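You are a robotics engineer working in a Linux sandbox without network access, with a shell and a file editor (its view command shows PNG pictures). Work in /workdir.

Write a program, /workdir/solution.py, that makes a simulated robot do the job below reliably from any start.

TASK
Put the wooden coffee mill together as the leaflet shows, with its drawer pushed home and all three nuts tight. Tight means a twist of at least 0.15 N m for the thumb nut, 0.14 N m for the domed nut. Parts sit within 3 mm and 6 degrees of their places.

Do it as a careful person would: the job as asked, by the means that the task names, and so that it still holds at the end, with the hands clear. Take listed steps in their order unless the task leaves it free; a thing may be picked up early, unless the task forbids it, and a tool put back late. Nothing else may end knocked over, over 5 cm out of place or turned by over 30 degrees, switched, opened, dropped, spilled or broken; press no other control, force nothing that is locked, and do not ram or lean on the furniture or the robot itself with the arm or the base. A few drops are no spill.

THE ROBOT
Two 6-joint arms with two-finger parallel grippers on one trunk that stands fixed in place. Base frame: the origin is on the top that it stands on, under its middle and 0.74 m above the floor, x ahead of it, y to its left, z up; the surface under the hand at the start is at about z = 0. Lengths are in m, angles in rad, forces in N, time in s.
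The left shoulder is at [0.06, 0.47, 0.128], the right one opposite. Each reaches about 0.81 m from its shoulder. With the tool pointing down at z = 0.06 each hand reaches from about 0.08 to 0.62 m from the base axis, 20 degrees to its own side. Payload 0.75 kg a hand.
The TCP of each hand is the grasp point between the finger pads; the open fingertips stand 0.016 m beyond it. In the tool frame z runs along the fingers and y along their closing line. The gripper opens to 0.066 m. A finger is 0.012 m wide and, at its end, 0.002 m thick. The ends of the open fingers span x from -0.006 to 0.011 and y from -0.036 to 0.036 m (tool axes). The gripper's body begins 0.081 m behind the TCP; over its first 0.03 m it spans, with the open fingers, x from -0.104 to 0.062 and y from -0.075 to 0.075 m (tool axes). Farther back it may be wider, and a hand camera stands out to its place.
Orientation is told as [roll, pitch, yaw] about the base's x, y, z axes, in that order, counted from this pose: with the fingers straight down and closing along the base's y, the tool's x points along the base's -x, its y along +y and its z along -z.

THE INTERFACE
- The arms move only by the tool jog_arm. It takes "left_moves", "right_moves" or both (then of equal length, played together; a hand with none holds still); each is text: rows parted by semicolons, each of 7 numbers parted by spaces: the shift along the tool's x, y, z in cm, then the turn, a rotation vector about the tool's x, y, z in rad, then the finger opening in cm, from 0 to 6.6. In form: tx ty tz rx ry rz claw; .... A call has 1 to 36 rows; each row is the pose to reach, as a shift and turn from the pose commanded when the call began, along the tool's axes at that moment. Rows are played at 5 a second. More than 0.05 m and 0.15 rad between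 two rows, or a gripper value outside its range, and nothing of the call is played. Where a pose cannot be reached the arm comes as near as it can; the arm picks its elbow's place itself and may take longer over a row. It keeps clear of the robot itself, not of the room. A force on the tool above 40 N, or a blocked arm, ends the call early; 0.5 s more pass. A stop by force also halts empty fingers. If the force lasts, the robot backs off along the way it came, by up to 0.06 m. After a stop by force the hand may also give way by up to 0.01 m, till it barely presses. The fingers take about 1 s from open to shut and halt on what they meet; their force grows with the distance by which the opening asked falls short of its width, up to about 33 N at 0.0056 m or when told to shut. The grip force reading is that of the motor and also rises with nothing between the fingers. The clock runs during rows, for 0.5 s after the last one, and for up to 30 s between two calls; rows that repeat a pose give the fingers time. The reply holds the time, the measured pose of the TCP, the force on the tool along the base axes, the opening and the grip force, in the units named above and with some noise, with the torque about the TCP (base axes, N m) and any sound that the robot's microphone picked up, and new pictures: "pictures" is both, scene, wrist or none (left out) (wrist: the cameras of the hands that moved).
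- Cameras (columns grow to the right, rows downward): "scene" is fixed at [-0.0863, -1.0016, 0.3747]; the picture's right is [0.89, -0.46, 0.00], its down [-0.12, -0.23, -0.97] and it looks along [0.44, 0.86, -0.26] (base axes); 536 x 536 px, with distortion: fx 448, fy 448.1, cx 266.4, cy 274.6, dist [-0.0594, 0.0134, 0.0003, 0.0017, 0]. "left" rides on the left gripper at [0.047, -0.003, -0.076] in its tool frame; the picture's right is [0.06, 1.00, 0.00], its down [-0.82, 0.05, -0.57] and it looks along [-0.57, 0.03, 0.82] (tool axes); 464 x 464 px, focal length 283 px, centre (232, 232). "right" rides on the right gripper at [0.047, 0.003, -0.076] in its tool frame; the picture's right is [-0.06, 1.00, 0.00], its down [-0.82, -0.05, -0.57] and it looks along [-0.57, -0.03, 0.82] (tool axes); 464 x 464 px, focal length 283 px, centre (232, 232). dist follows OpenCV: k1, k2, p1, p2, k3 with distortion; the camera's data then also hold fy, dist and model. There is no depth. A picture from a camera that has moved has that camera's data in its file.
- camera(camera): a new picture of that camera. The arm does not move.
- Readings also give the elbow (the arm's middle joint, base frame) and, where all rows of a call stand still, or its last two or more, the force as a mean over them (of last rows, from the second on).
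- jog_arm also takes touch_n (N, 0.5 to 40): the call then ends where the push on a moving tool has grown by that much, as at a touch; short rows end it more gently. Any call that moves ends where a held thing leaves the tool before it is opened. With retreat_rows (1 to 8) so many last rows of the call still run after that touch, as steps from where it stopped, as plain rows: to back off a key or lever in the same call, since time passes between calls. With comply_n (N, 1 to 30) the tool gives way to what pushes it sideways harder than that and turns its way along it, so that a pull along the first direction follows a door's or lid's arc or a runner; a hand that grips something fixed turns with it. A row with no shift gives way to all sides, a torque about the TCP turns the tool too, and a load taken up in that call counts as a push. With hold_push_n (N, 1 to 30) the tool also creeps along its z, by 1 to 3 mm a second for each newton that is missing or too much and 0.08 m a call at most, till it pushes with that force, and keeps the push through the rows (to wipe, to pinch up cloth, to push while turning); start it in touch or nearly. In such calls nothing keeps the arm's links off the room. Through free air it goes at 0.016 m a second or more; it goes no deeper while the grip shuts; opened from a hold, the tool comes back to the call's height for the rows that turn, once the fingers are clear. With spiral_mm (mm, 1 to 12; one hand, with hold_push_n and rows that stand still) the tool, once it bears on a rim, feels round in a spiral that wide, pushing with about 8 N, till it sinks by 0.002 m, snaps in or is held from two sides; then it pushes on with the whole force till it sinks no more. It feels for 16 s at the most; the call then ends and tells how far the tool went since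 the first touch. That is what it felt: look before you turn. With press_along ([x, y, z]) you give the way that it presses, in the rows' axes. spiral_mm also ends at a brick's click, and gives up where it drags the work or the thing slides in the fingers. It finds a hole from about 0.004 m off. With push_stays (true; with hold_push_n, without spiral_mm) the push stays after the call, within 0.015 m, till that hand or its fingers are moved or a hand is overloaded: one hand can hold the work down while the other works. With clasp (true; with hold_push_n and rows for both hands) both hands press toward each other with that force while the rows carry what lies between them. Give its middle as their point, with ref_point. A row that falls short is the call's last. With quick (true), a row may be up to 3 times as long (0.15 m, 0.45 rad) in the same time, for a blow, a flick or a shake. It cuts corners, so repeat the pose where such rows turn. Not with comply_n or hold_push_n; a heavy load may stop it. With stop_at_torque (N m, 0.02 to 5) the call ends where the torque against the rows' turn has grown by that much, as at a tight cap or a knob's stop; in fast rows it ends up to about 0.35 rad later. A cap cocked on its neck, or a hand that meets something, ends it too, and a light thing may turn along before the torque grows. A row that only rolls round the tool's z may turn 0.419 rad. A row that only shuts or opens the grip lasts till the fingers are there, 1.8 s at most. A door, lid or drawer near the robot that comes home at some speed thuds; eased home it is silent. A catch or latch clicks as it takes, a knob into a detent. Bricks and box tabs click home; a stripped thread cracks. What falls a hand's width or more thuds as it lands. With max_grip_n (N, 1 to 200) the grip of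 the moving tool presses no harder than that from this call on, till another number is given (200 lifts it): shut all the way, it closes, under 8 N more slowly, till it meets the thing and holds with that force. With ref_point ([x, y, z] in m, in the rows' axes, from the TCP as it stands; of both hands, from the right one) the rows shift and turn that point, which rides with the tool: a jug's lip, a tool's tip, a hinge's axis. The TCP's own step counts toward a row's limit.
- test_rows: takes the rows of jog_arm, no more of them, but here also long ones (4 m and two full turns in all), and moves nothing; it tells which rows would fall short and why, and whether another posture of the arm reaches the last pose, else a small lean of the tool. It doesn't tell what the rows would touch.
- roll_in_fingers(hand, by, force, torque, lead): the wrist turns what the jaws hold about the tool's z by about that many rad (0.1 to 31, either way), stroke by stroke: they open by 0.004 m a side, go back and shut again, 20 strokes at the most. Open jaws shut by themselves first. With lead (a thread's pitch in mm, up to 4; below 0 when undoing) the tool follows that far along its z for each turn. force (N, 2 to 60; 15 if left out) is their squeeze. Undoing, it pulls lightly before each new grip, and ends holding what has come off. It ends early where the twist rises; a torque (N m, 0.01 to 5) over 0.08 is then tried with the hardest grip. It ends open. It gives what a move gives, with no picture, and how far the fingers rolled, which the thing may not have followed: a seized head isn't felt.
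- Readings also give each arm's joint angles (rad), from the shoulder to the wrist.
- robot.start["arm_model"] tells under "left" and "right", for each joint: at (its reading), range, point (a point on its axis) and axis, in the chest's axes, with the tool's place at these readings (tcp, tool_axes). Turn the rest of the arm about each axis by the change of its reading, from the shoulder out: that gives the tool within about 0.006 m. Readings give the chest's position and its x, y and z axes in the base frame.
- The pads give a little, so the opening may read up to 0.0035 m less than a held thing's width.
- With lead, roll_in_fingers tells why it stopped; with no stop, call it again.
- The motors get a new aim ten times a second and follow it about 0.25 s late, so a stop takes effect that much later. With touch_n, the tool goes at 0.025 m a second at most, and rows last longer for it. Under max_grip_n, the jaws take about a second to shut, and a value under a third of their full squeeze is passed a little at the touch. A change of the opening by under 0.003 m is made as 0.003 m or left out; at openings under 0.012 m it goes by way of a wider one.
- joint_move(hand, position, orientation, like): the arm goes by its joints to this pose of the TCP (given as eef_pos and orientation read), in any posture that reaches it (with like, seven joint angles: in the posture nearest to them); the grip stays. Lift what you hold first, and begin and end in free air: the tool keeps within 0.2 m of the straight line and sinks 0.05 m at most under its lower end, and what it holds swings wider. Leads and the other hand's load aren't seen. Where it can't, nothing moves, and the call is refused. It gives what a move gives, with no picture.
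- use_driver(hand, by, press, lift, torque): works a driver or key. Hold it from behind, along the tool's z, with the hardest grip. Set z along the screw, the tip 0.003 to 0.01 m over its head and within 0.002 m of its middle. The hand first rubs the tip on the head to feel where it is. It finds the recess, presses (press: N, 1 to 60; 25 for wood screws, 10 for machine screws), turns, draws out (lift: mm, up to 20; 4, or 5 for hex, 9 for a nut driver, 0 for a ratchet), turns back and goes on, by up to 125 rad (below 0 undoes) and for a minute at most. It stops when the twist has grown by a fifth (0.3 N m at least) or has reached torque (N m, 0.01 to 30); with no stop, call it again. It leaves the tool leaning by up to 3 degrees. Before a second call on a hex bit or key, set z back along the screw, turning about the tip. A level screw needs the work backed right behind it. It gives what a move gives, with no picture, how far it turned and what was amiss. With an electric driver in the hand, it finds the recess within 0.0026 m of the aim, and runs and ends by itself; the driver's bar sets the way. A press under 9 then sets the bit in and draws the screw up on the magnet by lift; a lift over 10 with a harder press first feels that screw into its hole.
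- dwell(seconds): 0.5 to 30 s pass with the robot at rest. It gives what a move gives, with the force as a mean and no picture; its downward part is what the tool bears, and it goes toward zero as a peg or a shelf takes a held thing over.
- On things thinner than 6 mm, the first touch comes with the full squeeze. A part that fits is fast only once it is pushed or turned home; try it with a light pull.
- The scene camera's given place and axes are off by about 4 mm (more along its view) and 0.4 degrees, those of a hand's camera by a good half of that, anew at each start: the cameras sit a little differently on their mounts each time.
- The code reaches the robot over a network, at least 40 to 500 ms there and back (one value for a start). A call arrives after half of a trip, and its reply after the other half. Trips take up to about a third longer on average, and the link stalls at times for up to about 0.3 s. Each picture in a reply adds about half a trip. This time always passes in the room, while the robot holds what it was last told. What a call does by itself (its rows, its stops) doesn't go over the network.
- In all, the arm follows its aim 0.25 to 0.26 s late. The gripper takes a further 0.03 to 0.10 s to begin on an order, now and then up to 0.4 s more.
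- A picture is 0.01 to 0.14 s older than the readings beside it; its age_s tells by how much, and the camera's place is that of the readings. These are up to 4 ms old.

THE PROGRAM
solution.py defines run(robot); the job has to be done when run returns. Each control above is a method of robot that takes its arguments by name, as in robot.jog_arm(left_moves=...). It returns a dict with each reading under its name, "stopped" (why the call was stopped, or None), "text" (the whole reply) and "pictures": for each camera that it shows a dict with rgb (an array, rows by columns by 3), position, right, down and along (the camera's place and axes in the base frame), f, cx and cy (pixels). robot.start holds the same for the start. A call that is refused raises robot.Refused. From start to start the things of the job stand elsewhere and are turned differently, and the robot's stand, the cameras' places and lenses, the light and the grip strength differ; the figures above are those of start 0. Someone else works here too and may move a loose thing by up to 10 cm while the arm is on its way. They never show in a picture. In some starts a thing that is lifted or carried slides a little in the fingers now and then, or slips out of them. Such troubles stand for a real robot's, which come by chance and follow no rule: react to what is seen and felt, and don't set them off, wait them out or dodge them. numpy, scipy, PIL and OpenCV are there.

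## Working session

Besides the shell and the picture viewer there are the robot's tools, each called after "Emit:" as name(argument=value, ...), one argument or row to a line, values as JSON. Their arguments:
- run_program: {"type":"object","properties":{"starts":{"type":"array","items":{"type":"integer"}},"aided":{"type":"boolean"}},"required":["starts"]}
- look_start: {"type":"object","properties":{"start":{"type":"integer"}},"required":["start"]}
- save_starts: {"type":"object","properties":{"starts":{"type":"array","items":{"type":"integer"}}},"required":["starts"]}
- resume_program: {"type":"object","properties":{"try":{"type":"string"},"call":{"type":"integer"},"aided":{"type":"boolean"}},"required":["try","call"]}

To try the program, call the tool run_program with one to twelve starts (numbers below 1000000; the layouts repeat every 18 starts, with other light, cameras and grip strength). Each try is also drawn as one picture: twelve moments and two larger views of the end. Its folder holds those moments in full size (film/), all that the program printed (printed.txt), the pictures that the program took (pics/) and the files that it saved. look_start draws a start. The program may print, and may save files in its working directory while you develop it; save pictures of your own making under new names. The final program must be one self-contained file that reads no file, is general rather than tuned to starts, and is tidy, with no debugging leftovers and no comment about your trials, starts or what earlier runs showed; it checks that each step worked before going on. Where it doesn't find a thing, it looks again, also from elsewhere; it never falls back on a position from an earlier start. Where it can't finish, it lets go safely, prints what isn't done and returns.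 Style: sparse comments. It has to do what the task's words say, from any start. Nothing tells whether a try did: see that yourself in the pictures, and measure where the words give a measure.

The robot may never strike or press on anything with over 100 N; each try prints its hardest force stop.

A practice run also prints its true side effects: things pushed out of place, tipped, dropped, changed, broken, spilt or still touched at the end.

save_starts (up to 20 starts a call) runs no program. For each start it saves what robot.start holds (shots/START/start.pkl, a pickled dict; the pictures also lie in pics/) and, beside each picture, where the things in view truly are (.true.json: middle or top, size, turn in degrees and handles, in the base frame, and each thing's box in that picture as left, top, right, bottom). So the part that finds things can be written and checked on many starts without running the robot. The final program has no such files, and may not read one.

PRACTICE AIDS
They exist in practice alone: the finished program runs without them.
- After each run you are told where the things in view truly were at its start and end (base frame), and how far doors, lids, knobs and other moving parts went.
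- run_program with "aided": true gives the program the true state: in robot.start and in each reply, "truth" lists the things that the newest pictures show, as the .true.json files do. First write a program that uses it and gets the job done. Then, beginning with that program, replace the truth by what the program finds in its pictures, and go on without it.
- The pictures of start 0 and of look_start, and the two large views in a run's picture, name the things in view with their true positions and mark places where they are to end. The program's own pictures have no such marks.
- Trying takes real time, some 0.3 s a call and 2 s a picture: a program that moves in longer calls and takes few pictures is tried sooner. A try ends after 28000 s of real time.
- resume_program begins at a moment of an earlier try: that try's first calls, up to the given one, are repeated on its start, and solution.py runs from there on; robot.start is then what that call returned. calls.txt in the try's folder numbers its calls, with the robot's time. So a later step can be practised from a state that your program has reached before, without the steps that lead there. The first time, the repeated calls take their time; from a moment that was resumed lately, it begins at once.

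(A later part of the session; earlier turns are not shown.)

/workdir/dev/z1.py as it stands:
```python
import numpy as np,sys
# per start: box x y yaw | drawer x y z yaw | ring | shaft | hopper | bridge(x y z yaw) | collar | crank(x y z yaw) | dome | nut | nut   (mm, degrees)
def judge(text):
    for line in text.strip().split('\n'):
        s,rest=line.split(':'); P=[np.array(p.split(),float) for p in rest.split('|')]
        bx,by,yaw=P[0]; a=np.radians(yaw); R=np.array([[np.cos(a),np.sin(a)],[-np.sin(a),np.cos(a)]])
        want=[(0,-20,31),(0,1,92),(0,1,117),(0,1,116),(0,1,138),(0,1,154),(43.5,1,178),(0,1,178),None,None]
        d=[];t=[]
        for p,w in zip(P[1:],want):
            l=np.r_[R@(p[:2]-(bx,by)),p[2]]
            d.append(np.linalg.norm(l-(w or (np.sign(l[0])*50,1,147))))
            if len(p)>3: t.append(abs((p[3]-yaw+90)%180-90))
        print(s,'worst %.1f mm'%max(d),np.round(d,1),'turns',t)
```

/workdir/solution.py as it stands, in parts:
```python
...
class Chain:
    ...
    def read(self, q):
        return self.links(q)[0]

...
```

Emit:
run_program(
  starts=[302,303,304,305,306,307,308,309,310,311,312,313],
)

```text
start 302: the program ran to its end; ended at 1885 s after 898 calls; force stops 0; side effects: none; picture: runs/073_start302/film.png
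truly, at the start (base frame, m): mill box middle [0.231, -0.081, 0.077], turned -92.0 degrees; grounds drawer middle [0.271, 0.313, 0.031], turned -95.0 degrees; burr ring middle [0.388, 0.319, 0.027], turned -95.0 degrees; burr shaft middle [0.365, 0.221, 0.075], turned -95.0 degrees; brass hopper middle [0.232, 0.181, 0.027], turned -95.0 degrees; shaft bridge middle [0.415, -0.33, 0.026], turned -90.0 degrees; notched collar middle [0.295, -0.42, 0.015], turned -90.0 degrees; mill crank middle [0.337, -0.324, 0.04], turned -90.0 degrees; domed nut middle [0.235, -0.37, 0.02], turned -90.0 degrees; thumb nut middle [0.245, -0.25, 0.016], turned -90.0 degrees; thumb nut middle [0.245, -0.31, 0.016], turned -90.0 degrees; mill fittings board middle [0.325, -0.33, 0.011], turned -90.0 degrees; box mill leaflet middle [0.607, -0.392, 0.133], turned -98.0 degrees; mill parts board middle [0.307, 0.245, 0.012], turned -95.0 degrees
truly, at the end (base frame, m): mill box middle [0.244, -0.093, 0.077], turned -107.0 degrees; grounds drawer middle [0.224, -0.088, 0.031], turned -107.0 degrees; burr ring middle [0.245, -0.094, 0.092], turned -157.0 degrees; burr shaft middle [0.245, -0.094, 0.117], turned -118.0 degrees; brass hopper middle [0.245, -0.095, 0.116], turned -137.0 degrees; shaft bridge middle [0.245, -0.094, 0.138], turned -108.0 degrees; notched collar middle [0.245, -0.095, 0.154], turned -24.0 degrees; mill crank middle [0.231, -0.137, 0.177], turned -108.0 degrees; domed nut middle [0.245, -0.095, 0.179], turned -175.0 degrees; thumb nut middle [0.23, -0.141, 0.147], turned -63.0 degrees; thumb nut middle [0.259, -0.046, 0.147], turned -64.0 degrees; mill fittings board middle [0.325, -0.33, 0.011], turned -90.0 degrees; mill parts board middle [0.307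, 0.245, 0.012], turned -95.0 degrees; box mill leaflet middle [0.607, -0.392, 0.133], turned -98.0 degrees; lingonberry jar middle [0.17, 0.35, -0.153], turned -90.0 degrees; jar tray middle [0.255, -0.37, -0.185], turned -90.0 degrees
truly, parts that move: pink cake box right front ear turns from 90 (shut) to 0 (open) degrees: -0 at the start, -0 to -0 on the way, -0 at the end
The mill is together.

start 303: the program ran to its end; ended at 1474 s after 646 calls; force stops 0; side effects: none; picture: runs/073_start303/film.png
truly, at the start (base frame, m): mill box middle [0.242, -0.041, 0.077], turned -110.0 degrees; grounds drawer middle [0.277, 0.272, 0.031], turned -95.0 degrees; burr ring middle [0.393, 0.276, 0.027], turned -95.0 degrees; burr shaft middle [0.369, 0.178, 0.075], turned -95.0 degrees; brass hopper middle [0.235, 0.14, 0.027], turned -95.0 degrees; shaft bridge middle [0.417, -0.341, 0.026], turned -82.0 degrees; notched collar middle [0.311, -0.447, 0.015], turned -82.0 degrees; mill crank middle [0.339, -0.346, 0.04], turned -82.0 degrees; domed nut middle [0.245, -0.406, 0.02], turned -82.0 degrees; thumb nut middle [0.238, -0.286, 0.016], turned -82.0 degrees; thumb nut middle [0.246, -0.345, 0.016], turned -82.0 degrees; mill fittings board middle [0.328, -0.354, 0.011], turned -82.0 degrees; mill parts board middle [0.311, 0.203, 0.012], turned -95.0 degrees; box mill leaflet middle [0.608, -0.405, 0.133], turned -96.0 degrees
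truly, at the end (base frame, m): mill box middle [0.239, -0.059, 0.077], turned -114.0 degrees; grounds drawer middle [0.221, -0.05, 0.031], turned -114.0 degrees; burr ring middle [0.241, -0.06, 0.092], turned -135.0 degrees; burr shaft middle [0.24, -0.06, 0.117], turned -122.0 degrees; brass hopper middle [0.242, -0.06, 0.116], turned -144.0 degrees; shaft bridge middle [0.241, -0.06, 0.138], turned -114.0 degrees; notched collar middle [0.24, -0.061, 0.154], turned -29.0 degrees; mill crank middle [0.224, -0.101, 0.178], turned -112.0 degrees; domed nut middle [0.24, -0.061, 0.179], turned -178.0 degrees; thumb nut middle [0.26, -0.014, 0.147], turned -85.0 degrees; thumb nut middle [0.22, -0.105, 0.147], turned -48.0 degrees; mill fittings board middle [0.328, -0.354, 0.011], turned -82.0 degrees; mill parts board middle [0.311, 0.203, 0.012], turned -95.0 degrees; box mill leaflet middle [0.608, -0.405, 0.133], turned -96.0 degrees
Trouble with the drawer: the box is not where it was.
Trouble with the burr ring: the burr ring slipped out of the fingers.
The mill is together.

start 304: the program ran to its end; ended at 1493 s after 639 calls; force stops 0; side effects: none; picture: runs/073_start304/film.png
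truly, at the start (base frame, m): mill box middle [0.259, -0.036, 0.077], turned -116.0 degrees; grounds drawer middle [0.276, 0.31, 0.031], turned -89.0 degrees; burr ring middle [0.392, 0.328, 0.027], turned -89.0 degrees; burr shaft middle [0.379, 0.228, 0.075], turned -89.0 degrees; brass hopper middle [0.25, 0.175, 0.027], turned -89.0 degrees; shaft bridge middle [0.416, -0.307, 0.026], turned -97.0 degrees; notched collar middle [0.286, -0.382, 0.015], turned -97.0 degrees; mill crank middle [0.339, -0.291, 0.04], turned -97.0 degrees; domed nut middle [0.232, -0.325, 0.02], turned -97.0 degrees; thumb nut middle [0.257, -0.207, 0.016], turned -97.0 degrees; thumb nut middle [0.25, -0.267, 0.016], turned -97.0 degrees; mill fittings board middle [0.327, -0.296, 0.011], turned -97.0 degrees; mill parts board middle [0.319, 0.246, 0.012], turned -89.0 degrees; box mill leaflet middle [0.64, -0.384, 0.133], turned -90.0 degrees
truly, at the end (base frame, m): mill box middle [0.26, -0.064, 0.077], turned -119.0 degrees; grounds drawer middle [0.243, -0.053, 0.031], turned -119.0 degrees; burr ring middle [0.261, -0.065, 0.092], turned -130.0 degrees; burr shaft middle [0.261, -0.065, 0.117], turned -127.0 degrees; brass hopper middle [0.262, -0.065, 0.116], turned -149.0 degrees; shaft bridge middle [0.261, -0.065, 0.138], turned -119.0 degrees; notched collar middle [0.261, -0.066, 0.154], turned -35.0 degrees; mill crank middle [0.24, -0.105, 0.177], turned -117.0 degrees; domed nut middle [0.26, -0.066, 0.178], turned 175.0 degrees; thumb nut middle [0.285, -0.021, 0.147], turned -158.0 degrees; thumb nut middle [0.237, -0.108, 0.147], turned -86.0 degrees; mill fittings board middle [0.327, -0.296, 0.011], turned -97.0 degrees; mill parts board middle [0.319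, 0.246, 0.012], turned -89.0 degrees; box mill leaflet middle [0.64, -0.384, 0.133], turned -90.0 degrees
The mill is together.

start 305: the program ran to its end; ended at 1586 s after 708 calls; force stops 0; side effects: none; picture: runs/073_start305/film.png
truly, at the start (base frame, m): mill box middle [0.231, -0.08, 0.077], turned -91.0 degrees; grounds drawer middle [0.273, 0.285, 0.031], turned -105.0 degrees; burr ring middle [0.388, 0.27, 0.027], turned -105.0 degrees; burr shaft middle [0.348, 0.177, 0.075], turned -105.0 degrees; brass hopper middle [0.21, 0.162, 0.027], turned -105.0 degrees; shaft bridge middle [0.417, -0.329, 0.026], turned -80.0 degrees; notched collar middle [0.314, -0.437, 0.015], turned -80.0 degrees; mill crank middle [0.339, -0.335, 0.04], turned -80.0 degrees; domed nut middle [0.246, -0.398, 0.02], turned -80.0 degrees; thumb nut middle [0.236, -0.278, 0.016], turned -80.0 degrees; thumb nut middle [0.246, -0.337, 0.016], turned -80.0 degrees; mill fittings board middle [0.328, -0.344, 0.011], turned -80.0 degrees; box mill leaflet middle [0.617, -0.416, 0.133], turned -91.0 degrees; mill parts board middle [0.295, 0.212, 0.012], turned -105.0 degrees
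truly, at the end (base frame, m): mill box middle [0.249, -0.077, 0.077], turned -96.0 degrees; grounds drawer middle [0.229, -0.076, 0.031], turned -96.0 degrees; burr ring middle [0.251, -0.077, 0.092], turned -159.0 degrees; burr shaft middle [0.251, -0.077, 0.117], turned 164.0 degrees; brass hopper middle [0.252, -0.077, 0.116], turned -124.0 degrees; shaft bridge middle [0.25, -0.077, 0.138], turned -97.0 degrees; notched collar middle [0.251, -0.078, 0.153], turned -18.0 degrees; mill crank middle [0.246, -0.121, 0.178], turned -96.0 degrees; domed nut middle [0.25, -0.077, 0.178], turned -162.0 degrees; thumb nut middle [0.245, -0.127, 0.147], turned -13.0 degrees; thumb nut middle [0.255, -0.027, 0.147], turned -29.0 degrees; mill fittings board middle [0.328, -0.344, 0.011], turned -80.0 degrees; mill parts board middle [0.295, 0.212, 0.012], turned -105.0 degrees; box mill leaflet middle [0.617, -0.416, 0.133], turned -91.0 degrees
Trouble with the drawer: the drawer slipped out of the fingers.
Trouble with the thumb nut: the thumb nut is not where it was.
The mill is together.

start 306: the program ran to its end; ended at 1536 s after 638 calls; force stops 0; side effects: none; picture: runs/073_start306/film.png
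truly, at the start (base frame, m): mill box middle [0.219, -0.058, 0.077], turned -106.0 degrees; grounds drawer middle [0.283, 0.267, 0.031], turned -92.0 degrees; burr ring middle [0.399, 0.277, 0.027], turned -92.0 degrees; burr shaft middle [0.38, 0.178, 0.075], turned -92.0 degrees; brass hopper middle [0.248, 0.133, 0.027], turned -92.0 degrees; shaft bridge middle [0.415, -0.33, 0.026], turned -90.0 degrees; notched collar middle [0.295, -0.42, 0.015], turned -90.0 degrees; mill crank middle [0.337, -0.324, 0.04], turned -90.0 degrees; domed nut middle [0.235, -0.37, 0.02], turned -90.0 degrees; thumb nut middle [0.245, -0.25, 0.016], turned -90.0 degrees; thumb nut middle [0.245, -0.31, 0.016], turned -90.0 degrees; mill fittings board middle [0.325, -0.33, 0.011], turned -90.0 degrees; box mill leaflet middle [0.622, -0.386, 0.133], turned -91.0 degrees; mill parts board middle [0.321, 0.201, 0.012], turned -92.0 degrees
truly, at the end (base frame, m): mill box middle [0.234, -0.066, 0.077], turned -126.0 degrees; grounds drawer middle [0.218, -0.053, 0.031], turned -126.0 degrees; burr ring middle [0.235, -0.066, 0.092], turned -144.0 degrees; burr shaft middle [0.234, -0.067, 0.117], turned -136.0 degrees; brass hopper middle [0.236, -0.067, 0.116], turned -141.0 degrees; shaft bridge middle [0.235, -0.067, 0.138], turned -127.0 degrees; notched collar middle [0.234, -0.067, 0.154], turned -42.0 degrees; mill crank middle [0.209, -0.103, 0.178], turned -125.0 degrees; domed nut middle [0.234, -0.067, 0.178], turned 157.0 degrees; thumb nut middle [0.205, -0.107, 0.147], turned -89.0 degrees; thumb nut middle [0.264, -0.026, 0.147], turned 112.0 degrees; mill fittings board middle [0.325, -0.33, 0.011], turned -90.0 degrees; mill parts board middle [0.321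, 0.201, 0.012], turned -92.0 degrees; box mill leaflet middle [0.622, -0.386, 0.133], turned -91.0 degrees
The mill is together.

start 307: the program ran to its end; ended at 1580 s after 716 calls; force stops 0; side effects: none; picture: runs/073_start307/film.png
truly, at the start (base frame, m): mill box middle [0.231, -0.03, 0.077], turned -102.0 degrees; grounds drawer middle [0.279, 0.267, 0.031], turned -89.0 degrees; burr ring middle [0.395, 0.285, 0.027], turned -89.0 degrees; burr shaft middle [0.382, 0.184, 0.075], turned -89.0 degrees; brass hopper middle [0.253, 0.132, 0.027], turned -89.0 degrees; shaft bridge middle [0.417, -0.333, 0.026], turned -89.0 degrees; notched collar middle [0.298, -0.424, 0.015], turned -89.0 degrees; mill crank middle [0.339, -0.327, 0.04], turned -89.0 degrees; thumb nut middle [0.246, -0.255, 0.016], turned -89.0 degrees; thumb nut middle [0.246, -0.315, 0.016], turned -89.0 degrees; box mill leaflet middle [0.578, -0.438, 0.133], turned -92.0 degrees; mill fittings board middle [0.327, -0.334, 0.011], turned -89.0 degrees; mill parts board middle [0.321, 0.203, 0.012], turned -89.0 degrees
truly, at the end (base frame, m): mill box middle [0.24, -0.061, 0.077], turned -118.0 degrees; grounds drawer middle [0.222, -0.052, 0.031], turned -119.0 degrees; burr ring middle [0.241, -0.061, 0.092], turned -132.0 degrees; burr shaft middle [0.241, -0.062, 0.117], turned -126.0 degrees; brass hopper middle [0.241, -0.06, 0.116], turned -146.0 degrees; shaft bridge middle [0.241, -0.062, 0.138], turned -118.0 degrees; notched collar middle [0.241, -0.062, 0.154], turned -41.0 degrees; mill crank middle [0.221, -0.101, 0.178], turned -117.0 degrees; domed nut middle [0.24, -0.062, 0.178], turned 179.0 degrees; thumb nut middle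 [0.265, -0.018, 0.147], turned 69.0 degrees; thumb nut middle [0.217, -0.106, 0.147], turned -72.0 degrees; mill fittings board middle [0.327, -0.334, 0.011], turned -89.0 degrees; mill parts board middle [0.321, 0.203, 0.012], turned -89.0 degrees; box mill leaflet middle [0.578, -0.438, 0.133], turned -92.0 degrees
truly, parts that move: pink cake box front wall turns from 90 (shut) to 0 (open) degrees: 0 at the start, 0 to 0 on the way, 0 at the end; pink cake box left front ear turns from 90 (shut) to 0 (open) degrees: -0 at the start, -0 to -0 on the way, -0 at the end; pink cake box right front ear turns from 90 (shut) to 0 (open) degrees: -0 at the start, -0 to -0 on the way, -0 at the end
Trouble with the thumb nut: the thumb nut is not where it was.
The mill is together.

start 308: the program ran to its end; ended at 1410 s after 613 calls; force stops 0; side effects: none; picture: runs/073_start308/film.png
truly, at the start (base frame, m): mill box middle [0.267, 0.027, 0.077], turned -93.0 degrees; grounds drawer middle [0.275, 0.358, 0.031], turned -97.0 degrees; burr ring middle [0.392, 0.359, 0.027], turned -97.0 degrees; burr shaft middle [0.365, 0.261, 0.075], turned -97.0 degrees; brass hopper middle [0.23, 0.228, 0.027], turned -97.0 degrees; shaft bridge middle [0.417, -0.299, 0.026], turned -87.0 degrees; notched collar middle [0.302, -0.395, 0.015], turned -87.0 degrees; mill crank middle [0.339, -0.296, 0.04], turned -87.0 degrees; domed nut middle [0.239, -0.348, 0.02], turned -87.0 degrees; thumb nut middle [0.243, -0.228, 0.016], turned -87.0 degrees; thumb nut middle [0.246, -0.288, 0.016], turned -87.0 degrees; mill fittings board middle [0.327, -0.304, 0.011], turned -87.0 degrees; mill parts board middle [0.308, 0.288, 0.012], turned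 -97.0 degrees; box mill leaflet middle [0.617, -0.387, 0.133], turned -88.0 degrees
truly, at the end (base frame, m): mill box middle [0.265, -0.06, 0.077], turned -95.0 degrees; grounds drawer middle [0.244, -0.059, 0.031], turned -95.0 degrees; burr ring middle [0.266, -0.06, 0.092], turned -148.0 degrees; burr shaft middle [0.266, -0.06, 0.117], turned -105.0 degrees; brass hopper middle [0.266, -0.06, 0.116], turned -108.0 degrees; shaft bridge middle [0.266, -0.06, 0.138], turned -95.0 degrees; notched collar middle [0.266, -0.061, 0.154], turned -23.0 degrees; mill crank middle [0.261, -0.104, 0.177], turned -95.0 degrees; domed nut middle [0.265, -0.061, 0.179], turned 167.0 degrees; thumb nut middle [0.27, -0.01, 0.147], turned -66.0 degrees; thumb nut middle [0.261, -0.109, 0.147], turned -49.0 degrees; mill parts board middle [0.308, 0.288, 0.012], turned -97.0 degrees; mill fittings board middle [0.327, -0.304, 0.011], turned -87.0 degrees; box mill leaflet middle [0.617, -0.387, 0.133], turned -88.0 degrees
The mill is together.

start 309: the program ran to its end; ended at 1620 s after 713 calls; force stops 0; side effects: none; picture: runs/073_start309/film.png
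truly, at the start (base frame, m): mill box middle [0.233, -0.046, 0.077], turned -118.0 degrees; grounds drawer middle [0.274, 0.339, 0.031], turned -88.0 degrees; burr ring middle [0.389, 0.358, 0.027], turned -88.0 degrees; burr shaft middle [0.378, 0.258, 0.075], turned -88.0 degrees; brass hopper middle [0.25, 0.203, 0.027], turned -88.0 degrees; shaft bridge middle [0.415, -0.28, 0.026], turned -90.0 degrees; notched collar middle [0.295, -0.37, 0.015], turned -90.0 degrees; mill crank middle [0.337, -0.274, 0.04], turned -90.0 degrees; domed nut middle [0.235, -0.32, 0.02], turned -90.0 degrees; thumb nut middle [0.245, -0.2, 0.016], turned -90.0 degrees; thumb nut middle [0.245, -0.26, 0.016], turned -90.0 degrees; mill fittings board middle [0.325, -0.28, 0.011], turned -90.0 degrees; mill parts board middle [0.317, 0.275, 0.012], turned -88.0 degrees; box mill leaflet middle [0.601, -0.395, 0.133], turned -90.0 degrees
truly, at the end (base frame, m): mill box middle [0.238, -0.059, 0.077], turned -133.0 degrees; grounds drawer middle [0.223, -0.045, 0.031], turned -133.0 degrees; burr ring middle [0.239, -0.06, 0.092], turned -161.0 degrees; burr shaft middle [0.238, -0.061, 0.117], turned -142.0 degrees; brass hopper middle [0.239, -0.061, 0.116], turned -131.0 degrees; shaft bridge middle [0.238, -0.06, 0.138], turned -133.0 degrees; notched collar middle [0.238, -0.062, 0.154], turned -48.0 degrees; mill crank middle [0.209, -0.094, 0.177], turned -132.0 degrees; domed nut middle [0.238, -0.061, 0.178], turned 166.0 degrees; thumb nut middle [0.272, -0.023, 0.147], turned -108.0 degrees; thumb nut middle [0.205, -0.097, 0.147], turned -75.0 degrees; mill fittings board middle [0.325, -0.28, 0.011], turned -90.0 degrees; mill parts board middle [0.317, 0.275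, 0.012], turned -88.0 degrees; box mill leaflet middle [0.601, -0.395, 0.133], turned -90.0 degrees
truly, parts that move: pink cake box front wall turns from 90 (shut) to 0 (open) degrees: 0 at the start, 0 to 0 on the way, 0 at the end; pink cake box left front ear turns from 90 (shut) to 0 (open) degrees: -0 at the start, -0 to -0 on the way, -0 at the end; pink cake box right front ear turns from 90 (shut) to 0 (open) degrees: -0 at the start, -0 to -0 on the way, -0 at the end
The mill is together.

start 310: the program ran to its end; ended at 2127 s after 918 calls; force stops 0; side effects: none; picture: runs/073_start310/film.png
truly, at the start (base frame, m): mill box middle [0.227, -0.039, 0.077], turned -83.0 degrees; grounds drawer middle [0.275, 0.27, 0.031], turned -85.0 degrees; burr ring middle [0.389, 0.296, 0.027], turned -85.0 degrees; burr shaft middle [0.383, 0.195, 0.075], turned -85.0 degrees; brass hopper middle [0.259, 0.133, 0.027], turned -85.0 degrees; shaft bridge middle [0.415, -0.33, 0.026], turned -90.0 degrees; notched collar middle [0.295, -0.42, 0.015], turned -90.0 degrees; mill crank middle [0.337, -0.324, 0.04], turned -90.0 degrees; domed nut middle [0.235, -0.37, 0.02], turned -90.0 degrees; thumb nut middle [0.245, -0.25, 0.016], turned -90.0 degrees; thumb nut middle [0.245, -0.31, 0.016], turned -90.0 degrees; mill fittings board middle [0.325, -0.33, 0.011], turned -90.0 degrees; box mill leaflet middle [0.581, -0.419, 0.133], turned -92.0 degrees; mill parts board middle [0.322, 0.209, 0.012], turned -85.0 degrees
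truly, at the end (base frame, m): mill box middle [0.251, -0.096, 0.077], turned -111.0 degrees; grounds drawer middle [0.232, -0.09, 0.031], turned -111.0 degrees; burr ring middle [0.252, -0.097, 0.092], turned -150.0 degrees; burr shaft middle [0.252, -0.097, 0.117], turned -120.0 degrees; brass hopper middle [0.251, -0.097, 0.116], turned -79.0 degrees; shaft bridge middle [0.252, -0.097, 0.138], turned -110.0 degrees; notched collar middle [0.252, -0.098, 0.154], turned -26.0 degrees; mill crank middle [0.236, -0.138, 0.178], turned -110.0 degrees; domed nut middle [0.252, -0.098, 0.178], turned -178.0 degrees; thumb nut middle [0.269, -0.05, 0.147], turned -83.0 degrees; thumb nut middle [0.234, -0.143, 0.147], turned -68.0 degrees; mill fittings board middle [0.325, -0.33, 0.011], turned -90.0 degrees; mill parts board middle [0.322, 0.209, 0.012], turned -85.0 degrees; box mill leaflet middle [0.581, -0.419, 0.133], turned -92.0 degrees
The mill is together.

start 311: the program ran to its end; ended at 1500 s after 649 calls; force stops 0; side effects: none; picture: runs/073_start311/film.png
truly, at the start (base frame, m): mill box middle [0.259, -0.094, 0.077], turned -92.0 degrees; grounds drawer middle [0.28, 0.267, 0.031], turned -90.0 degrees; burr ring middle [0.396, 0.282, 0.027], turned -90.0 degrees; burr shaft middle [0.381, 0.182, 0.075], turned -90.0 degrees; brass hopper middle [0.251, 0.132, 0.027], turned -90.0 degrees; shaft bridge middle [0.413, -0.354, 0.026], turned -98.0 degrees; notched collar middle [0.282, -0.427, 0.015], turned -98.0 degrees; mill crank middle [0.336, -0.337, 0.04], turned -98.0 degrees; domed nut middle [0.229, -0.37, 0.02], turned -98.0 degrees; thumb nut middle [0.255, -0.252, 0.016], turned -98.0 degrees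; thumb nut middle [0.247, -0.312, 0.016], turned -98.0 degrees; mill fittings board middle [0.324, -0.342, 0.011], turned -98.0 degrees; mill parts board middle [0.321, 0.202, 0.012], turned -90.0 degrees; box mill leaflet middle [0.598, -0.437, 0.133], turned -91.0 degrees
truly, at the end (base frame, m): mill box middle [0.26, -0.08, 0.077], turned -94.0 degrees; grounds drawer middle [0.24, -0.08, 0.031], turned -94.0 degrees; burr ring middle [0.262, -0.081, 0.092], turned -141.0 degrees; burr shaft middle [0.262, -0.081, 0.117], turned -102.0 degrees; brass hopper middle [0.262, -0.081, 0.116], turned -80.0 degrees; shaft bridge middle [0.262, -0.081, 0.138], turned -93.0 degrees; notched collar middle [0.262, -0.082, 0.154], turned -100.0 degrees; mill crank middle [0.26, -0.126, 0.177], turned -92.0 degrees; domed nut middle [0.262, -0.082, 0.179], turned 167.0 degrees; thumb nut middle [0.265, -0.03, 0.147], turned -61.0 degrees; thumb nut middle [0.258, -0.13, 0.147], turned -60.0 degrees; mill fittings board middle [0.324, -0.342, 0.011], turned -98.0 degrees; mill parts board middle [0.32, 0.203, 0.012], turned -90.0 degrees; box mill leaflet middle [0.598, -0.437, 0.133], turned -91.0 degrees
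truly, parts that move: pink cake box right front ear turns from 90 (shut) to 0 (open) degrees: -0 at the start, -0 to -0 on the way, -0 at the end; pink cake box front wall turns from 90 (shut) to 0 (open) degrees: 0 at the start, 0 to 0 on the way, 0 at the end; pink cake box right outer wall turns from 90 (shut) to 0 (open) degrees: 0 at the start, 0 to 0 on the way, 0 at the end; pink cake box right inner wall turns from 90 (shut) to 0 (open) degrees: 0 at the start, 0 to 0 on the way, 0 at the end
The mill is together.

start 312: the program ran to its end; ended at 1473 s after 650 calls; force stops 0; side effects: none; picture: runs/073_start312/film.png
truly, at the start (base frame, m): mill box middle [0.256, -0.089, 0.077], turned -55.0 degrees; grounds drawer middle [0.276, 0.276, 0.031], turned -92.0 degrees; burr ring middle [0.393, 0.288, 0.027], turned -92.0 degrees; burr shaft middle [0.375, 0.188, 0.075], turned -92.0 degrees; brass hopper middle [0.243, 0.142, 0.027], turned -92.0 degrees; shaft bridge middle [0.416, -0.319, 0.026], turned -86.0 degrees; notched collar middle [0.303, -0.417, 0.015], turned -86.0 degrees; mill crank middle [0.338, -0.318, 0.04], turned -86.0 degrees; domed nut middle [0.239, -0.371, 0.02], turned -86.0 degrees; thumb nut middle [0.241, -0.25, 0.016], turned -86.0 degrees; thumb nut middle [0.245, -0.31, 0.016], turned -86.0 degrees; mill fittings board middle [0.327, -0.325, 0.011], turned -86.0 degrees; mill parts board middle [0.315, 0.21, 0.012], turned -92.0 degrees; box mill leaflet middle [0.626, -0.394, 0.133], turned -85.0 degrees
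truly, at the end (base frame, m): mill box middle [0.255, -0.08, 0.077], turned -77.0 degrees; grounds drawer middle [0.235, -0.084, 0.031], turned -77.0 degrees; burr ring middle [0.257, -0.08, 0.092], turned -141.0 degrees; burr shaft middle [0.256, -0.08, 0.117], turned -175.0 degrees; brass hopper middle [0.257, -0.08, 0.116], turned -120.0 degrees; shaft bridge middle [0.256, -0.079, 0.138], turned -77.0 degrees; notched collar middle [0.256, -0.08, 0.153], turned -93.0 degrees; mill crank middle [0.267, -0.122, 0.178], turned -75.0 degrees; domed nut middle [0.256, -0.08, 0.178], turned 174.0 degrees; thumb nut middle [0.245, -0.031, 0.147], turned -31.0 degrees; thumb nut middle [0.268, -0.128, 0.147], turned -46.0 degrees; mill fittings board middle [0.327, -0.325, 0.011], turned -86.0 degrees; mill parts board middle [0.315, 0.21, 0.012], turned -92.0 degrees; box mill leaflet middle [0.626, -0.394, 0.133], turned -85.0 degrees
The mill is together.

start 313: the program ran to its end; ended at 1757 s after 669 calls; force stops 0; side effects: none; picture: runs/073_start313/film.png
truly, at the start (base frame, m): mill box middle [0.22, -0.016, 0.077], turned -119.0 degrees; grounds drawer middle [0.287, 0.319, 0.031], turned -97.0 degrees; burr ring middle [0.404, 0.319, 0.027], turned -97.0 degrees; burr shaft middle [0.377, 0.222, 0.075], turned -97.0 degrees; brass hopper middle [0.242, 0.188, 0.027], turned -97.0 degrees; shaft bridge middle [0.416, -0.29, 0.026], turned -93.0 degrees; notched collar middle [0.291, -0.373, 0.015], turned -93.0 degrees; mill crank middle [0.338, -0.279, 0.04], turned -93.0 degrees; domed nut middle [0.234, -0.32, 0.02], turned -93.0 degrees; thumb nut middle [0.251, -0.201, 0.016], turned -93.0 degrees; thumb nut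 middle [0.247, -0.261, 0.016], turned -93.0 degrees; mill parts board middle [0.32, 0.249, 0.012], turned -97.0 degrees; mill fittings board middle [0.326, -0.285, 0.011], turned -93.0 degrees
truly, at the end (base frame, m): mill box middle [0.191, -0.04, 0.077], turned -148.0 degrees; grounds drawer middle [0.181, -0.022, 0.031], turned -148.0 degrees; burr ring middle [0.192, -0.041, 0.092], turned -170.0 degrees; burr shaft middle [0.191, -0.041, 0.117], turned -157.0 degrees; brass hopper middle [0.193, -0.042, 0.116], turned -147.0 degrees; shaft bridge middle [0.191, -0.041, 0.138], turned -148.0 degrees; notched collar middle [0.191, -0.041, 0.154], turned -67.0 degrees; mill crank middle [0.154, -0.065, 0.178], turned -147.0 degrees; domed nut middle [0.19, -0.041, 0.178], turned 146.0 degrees; thumb nut middle [0.234, -0.014, 0.147], turned -124.0 degrees; thumb nut middle [0.149, -0.067, 0.147], turned -110.0 degrees; mill fittings board middle [0.326, -0.285, 0.011], turned -93.0 degrees; mill parts board middle [0.32, 0.249, 0.012], turned -97.0 degrees; box mill leaflet middle [0.627, -0.386, 0.133], turned -91.0 degrees; jar tray middle [0.255, -0.32, -0.185], turned -90.0 degrees
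Trouble with the thumb nut: the box is not where it was.
The mill is together.
```

```bash
cd /workdir; cat > dev/z5.py <<'E'
exec(open('/workdir/dev/z1.py').read())
judge('''
302: 244 -93 -107|224 -88 31 -107|245 -94 92|245 -94 117|245 -95 116|245 -94 138 -108|245 -95 154|231 -137 177 -108|245 -95 179|230 -141 147|259 -46 147
303: 239 -59 -114|221 -50 31 -114|241 -60 92|240 -60 117|242 -60 116|241 -60 138 -114|240 -61 154|224 -101 178 -112|240 -61 179|260 -14 147|220 -105 147
304: 260 -64 -119|243 -53 31 -119|261 -65 92|261 -65 117|262 -65 116|261 -65 138 -119|261 -66 154|240 -105 177 -117|260 -66 178|285 -21 147|237 -108 147
305: 249 -77 -96|229 -76 31 -96|251 -77 92|251 -77 117|252 -77 116|250 -77 138 -97|251 -78 153|246 -121 178 -96|250 -77 178|245 -127 147|255 -27 147
306: 234 -66 -126|218 -53 31 -126|235 -66 92|234 -67 117|236 -67 116|235 -67 138 -127|234 -67 154|209 -103 178 -125|234 -67 178|205 -107 147|264 -26 147
307: 240 -61 -118|222 -52 31 -119|241 -61 92|241 -62 117|241 -60 116|241 -62 138 -118|241 -62 154|221 -101 178 -117|240 -62 178|265 -18 147|217 -106 147
308: 265 -60 -95|244 -59 31 -95|266 -60 92|266 -60 117|266 -60 116|266 -60 138 -95|266 -61 154|261 -104 177 -95|265 -61 179|270 -10 147|261 -109 147
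309: 238 -59 -133|223 -45 31 -133|239 -60 92|238 -61 117|239 -61 116|238 -60 138 -133|238 -62 154|209 -94 177 -132|238 -61 178|272 -23 147|205 -97 147
310: 251 -96 -111|232 -90 31 -111|252 -97 92|252 -97 117|251 -97 116|252 -97 138 -110|252 -98 154|236 -138 178 -110|252 -98 178|269 -50 147|234 -143 147
311: 260 -80 -94|240 -80 31 -94|262 -81 92|262 -81 117|262 -81 116|262 -81 138 -93|262 -82 154|260 -126 177 -92|262 -82 179|265 -30 147|258 -130 147
312: 255 -80 -77|235 -84 31 -77|257 -80 92|256 -80 117|257 -80 116|256 -79 138 -77|256 -80 153|267 -122 178 -75|256 -80 178|245 -31 147|268 -128 147
313: 191 -40 -148|181 -22 31 -148|192 -41 92|191 -41 117|193 -42 116|191 -41 138 -148|191 -41 154|154 -65 178 -147|190 -41 178|234 -14 147|149 -67 147
''')
E
python3 dev/z5.py | sed 's/np.float64//g'; grep -l "fingers slip on\|Not done\|Giving up\|not clear" runs/073_*/printed.txt; cmp solution.py dev/final_073.py && cmp solution.py runs/073_start313/solution.py && echo "solution.py is the tested file"; python3 - <<'E'
from PIL import Image, ImageDraw
import glob,re
ims=[]
for d in sorted(glob.glob('runs/073_*')):
    fs=sorted(glob.glob(d+'/pics/*_left.png'),key=lambda f:int(re.findall(r'(\d+)_left',f)[0]))
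    im=Image.open(fs[-1]).convert('RGB').rotate(180).resize((348,348)); ImageDraw.Draw(im).text((4,4),d[-3:],fill=(0,255,0)); ims.append(im)
S=Image.new('RGB',(348*4,348*3))
for k,im in enumerate(ims): S.paste(im,(k%4*348,k//4*348))
S.save('v/end073.png')
E
```

```text
302 worst 2.6 mm [1.2 0.7 0.7 1.7 0.7 1.7 2.6 2.  0.4 0.8] turns [(0.0), (1.0), (1.0)]
303 worst 2.6 mm [0.9 1.2 0.6 2.2 1.2 1.6 2.6 1.9 0.4 0.4] turns [(0.0), (0.0), (2.0)]
304 worst 2.7 mm [1.4 0.5 0.5 1.2 0.5 1.5 2.7 1.7 0.3 0.4] turns [(0.0), (0.0), (2.0)]
305 worst 2.0 mm [1.1 1.  1.  2.  0.1 1.7 0.8 0.1 0.3 0.4] turns [(0.0), (1.0), (0.0)]
306 worst 1.3 mm [1.3 0.6 0.9 1.3 0.5 0.9 1.2 0.9 0.4 0.2] turns [(0.0), (1.0), (1.0)]
307 worst 1.5 mm [0.5 0.5 0.5 1.5 0.5 0.5 1.2 1.  0.9 0.6] turns [(1.0), (0.0), (1.0)]
308 worst 1.7 mm [1.3 0.1 0.1 0.1 0.1 0.9 1.7 1.7 0.4 1.1] turns [(0.0), (0.0), (0.0)]
309 worst 2.7 mm [0.5 0.4 1.5 1.3 0.8 2.4 2.7 1.5 0.8 0.8] turns [(0.0), (0.0), (1.0)]
310 worst 1.6 mm [1.2 0.6 0.6 1.1 0.6 1.6 1.1 1.6 0.9 0. ] turns [(0.0), (1.0), (1.0)]
311 worst 3.4 mm [1.4 1.4 1.4 1.4 1.4 2.2 3.4 2.4 0.5 0.5] turns [(0.0), (1.0), (2.0)]
312 worst 1.3 mm [0.7 1.1 0.2 1.1 0.8 1.  1.3 0.2 0.3 0.9] turns [(0.0), (0.0), (2.0)]
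313 worst 1.9 mm [1.2 0.5 0.6 1.9 0.6 0.6 1.3 1.5 0.4 0.4] turns [(0.0), (0.0), (1.0)]
solution.py is the tested file
```

View /workdir/v/end073.png

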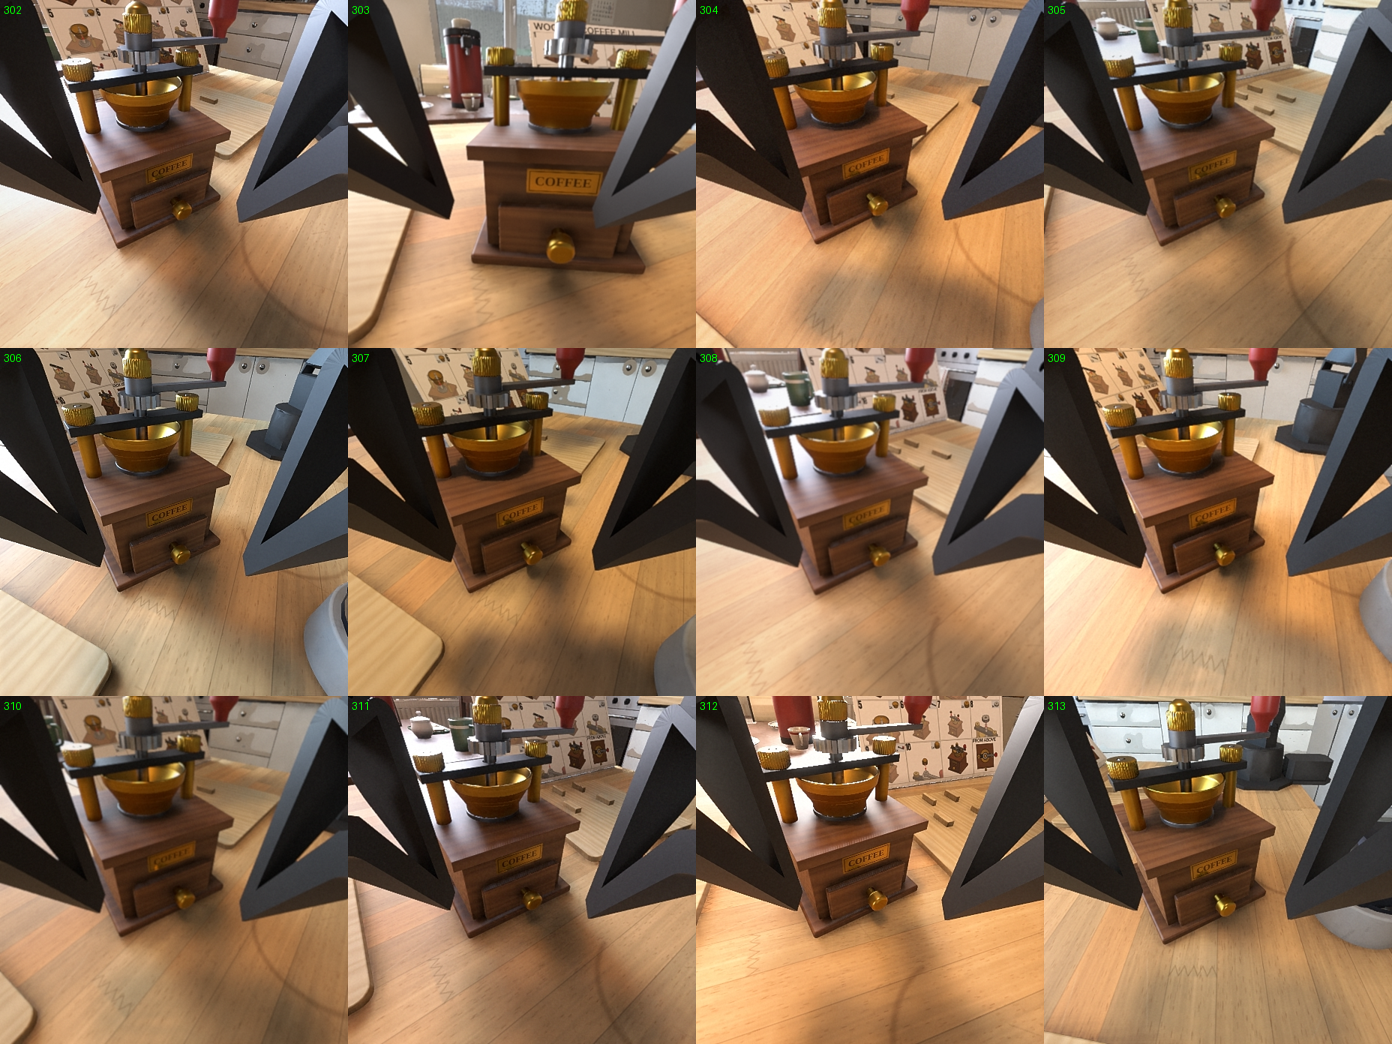

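```bash
cd /workdir && cmp solution.py dev/final_073.py && echo same && python3 -m py_compile solution.py && wc -l solution.py && grep -nE "open\(|pickle|truth|imwrite|np\.save|np\.load|json" solution.py | head; grep -n "#" solution.py | head -60
```

```text
same
2188 solution.py
364:# Shapes are in mm, with the origin at the middle of the underside. The mill's drawer side is -y.
670:    # One-sigma errors: joint offsets, give under gravity, shift and turn of the foot, and of the camera mount.
1370:        # From afar the two kinds of nut look much alike.
1809:            # A drawer that has skewed takes the box along; a push at its other side frees it.
2028:        # The wrist is straightened in the plane of the arm, where it cannot flip.
```

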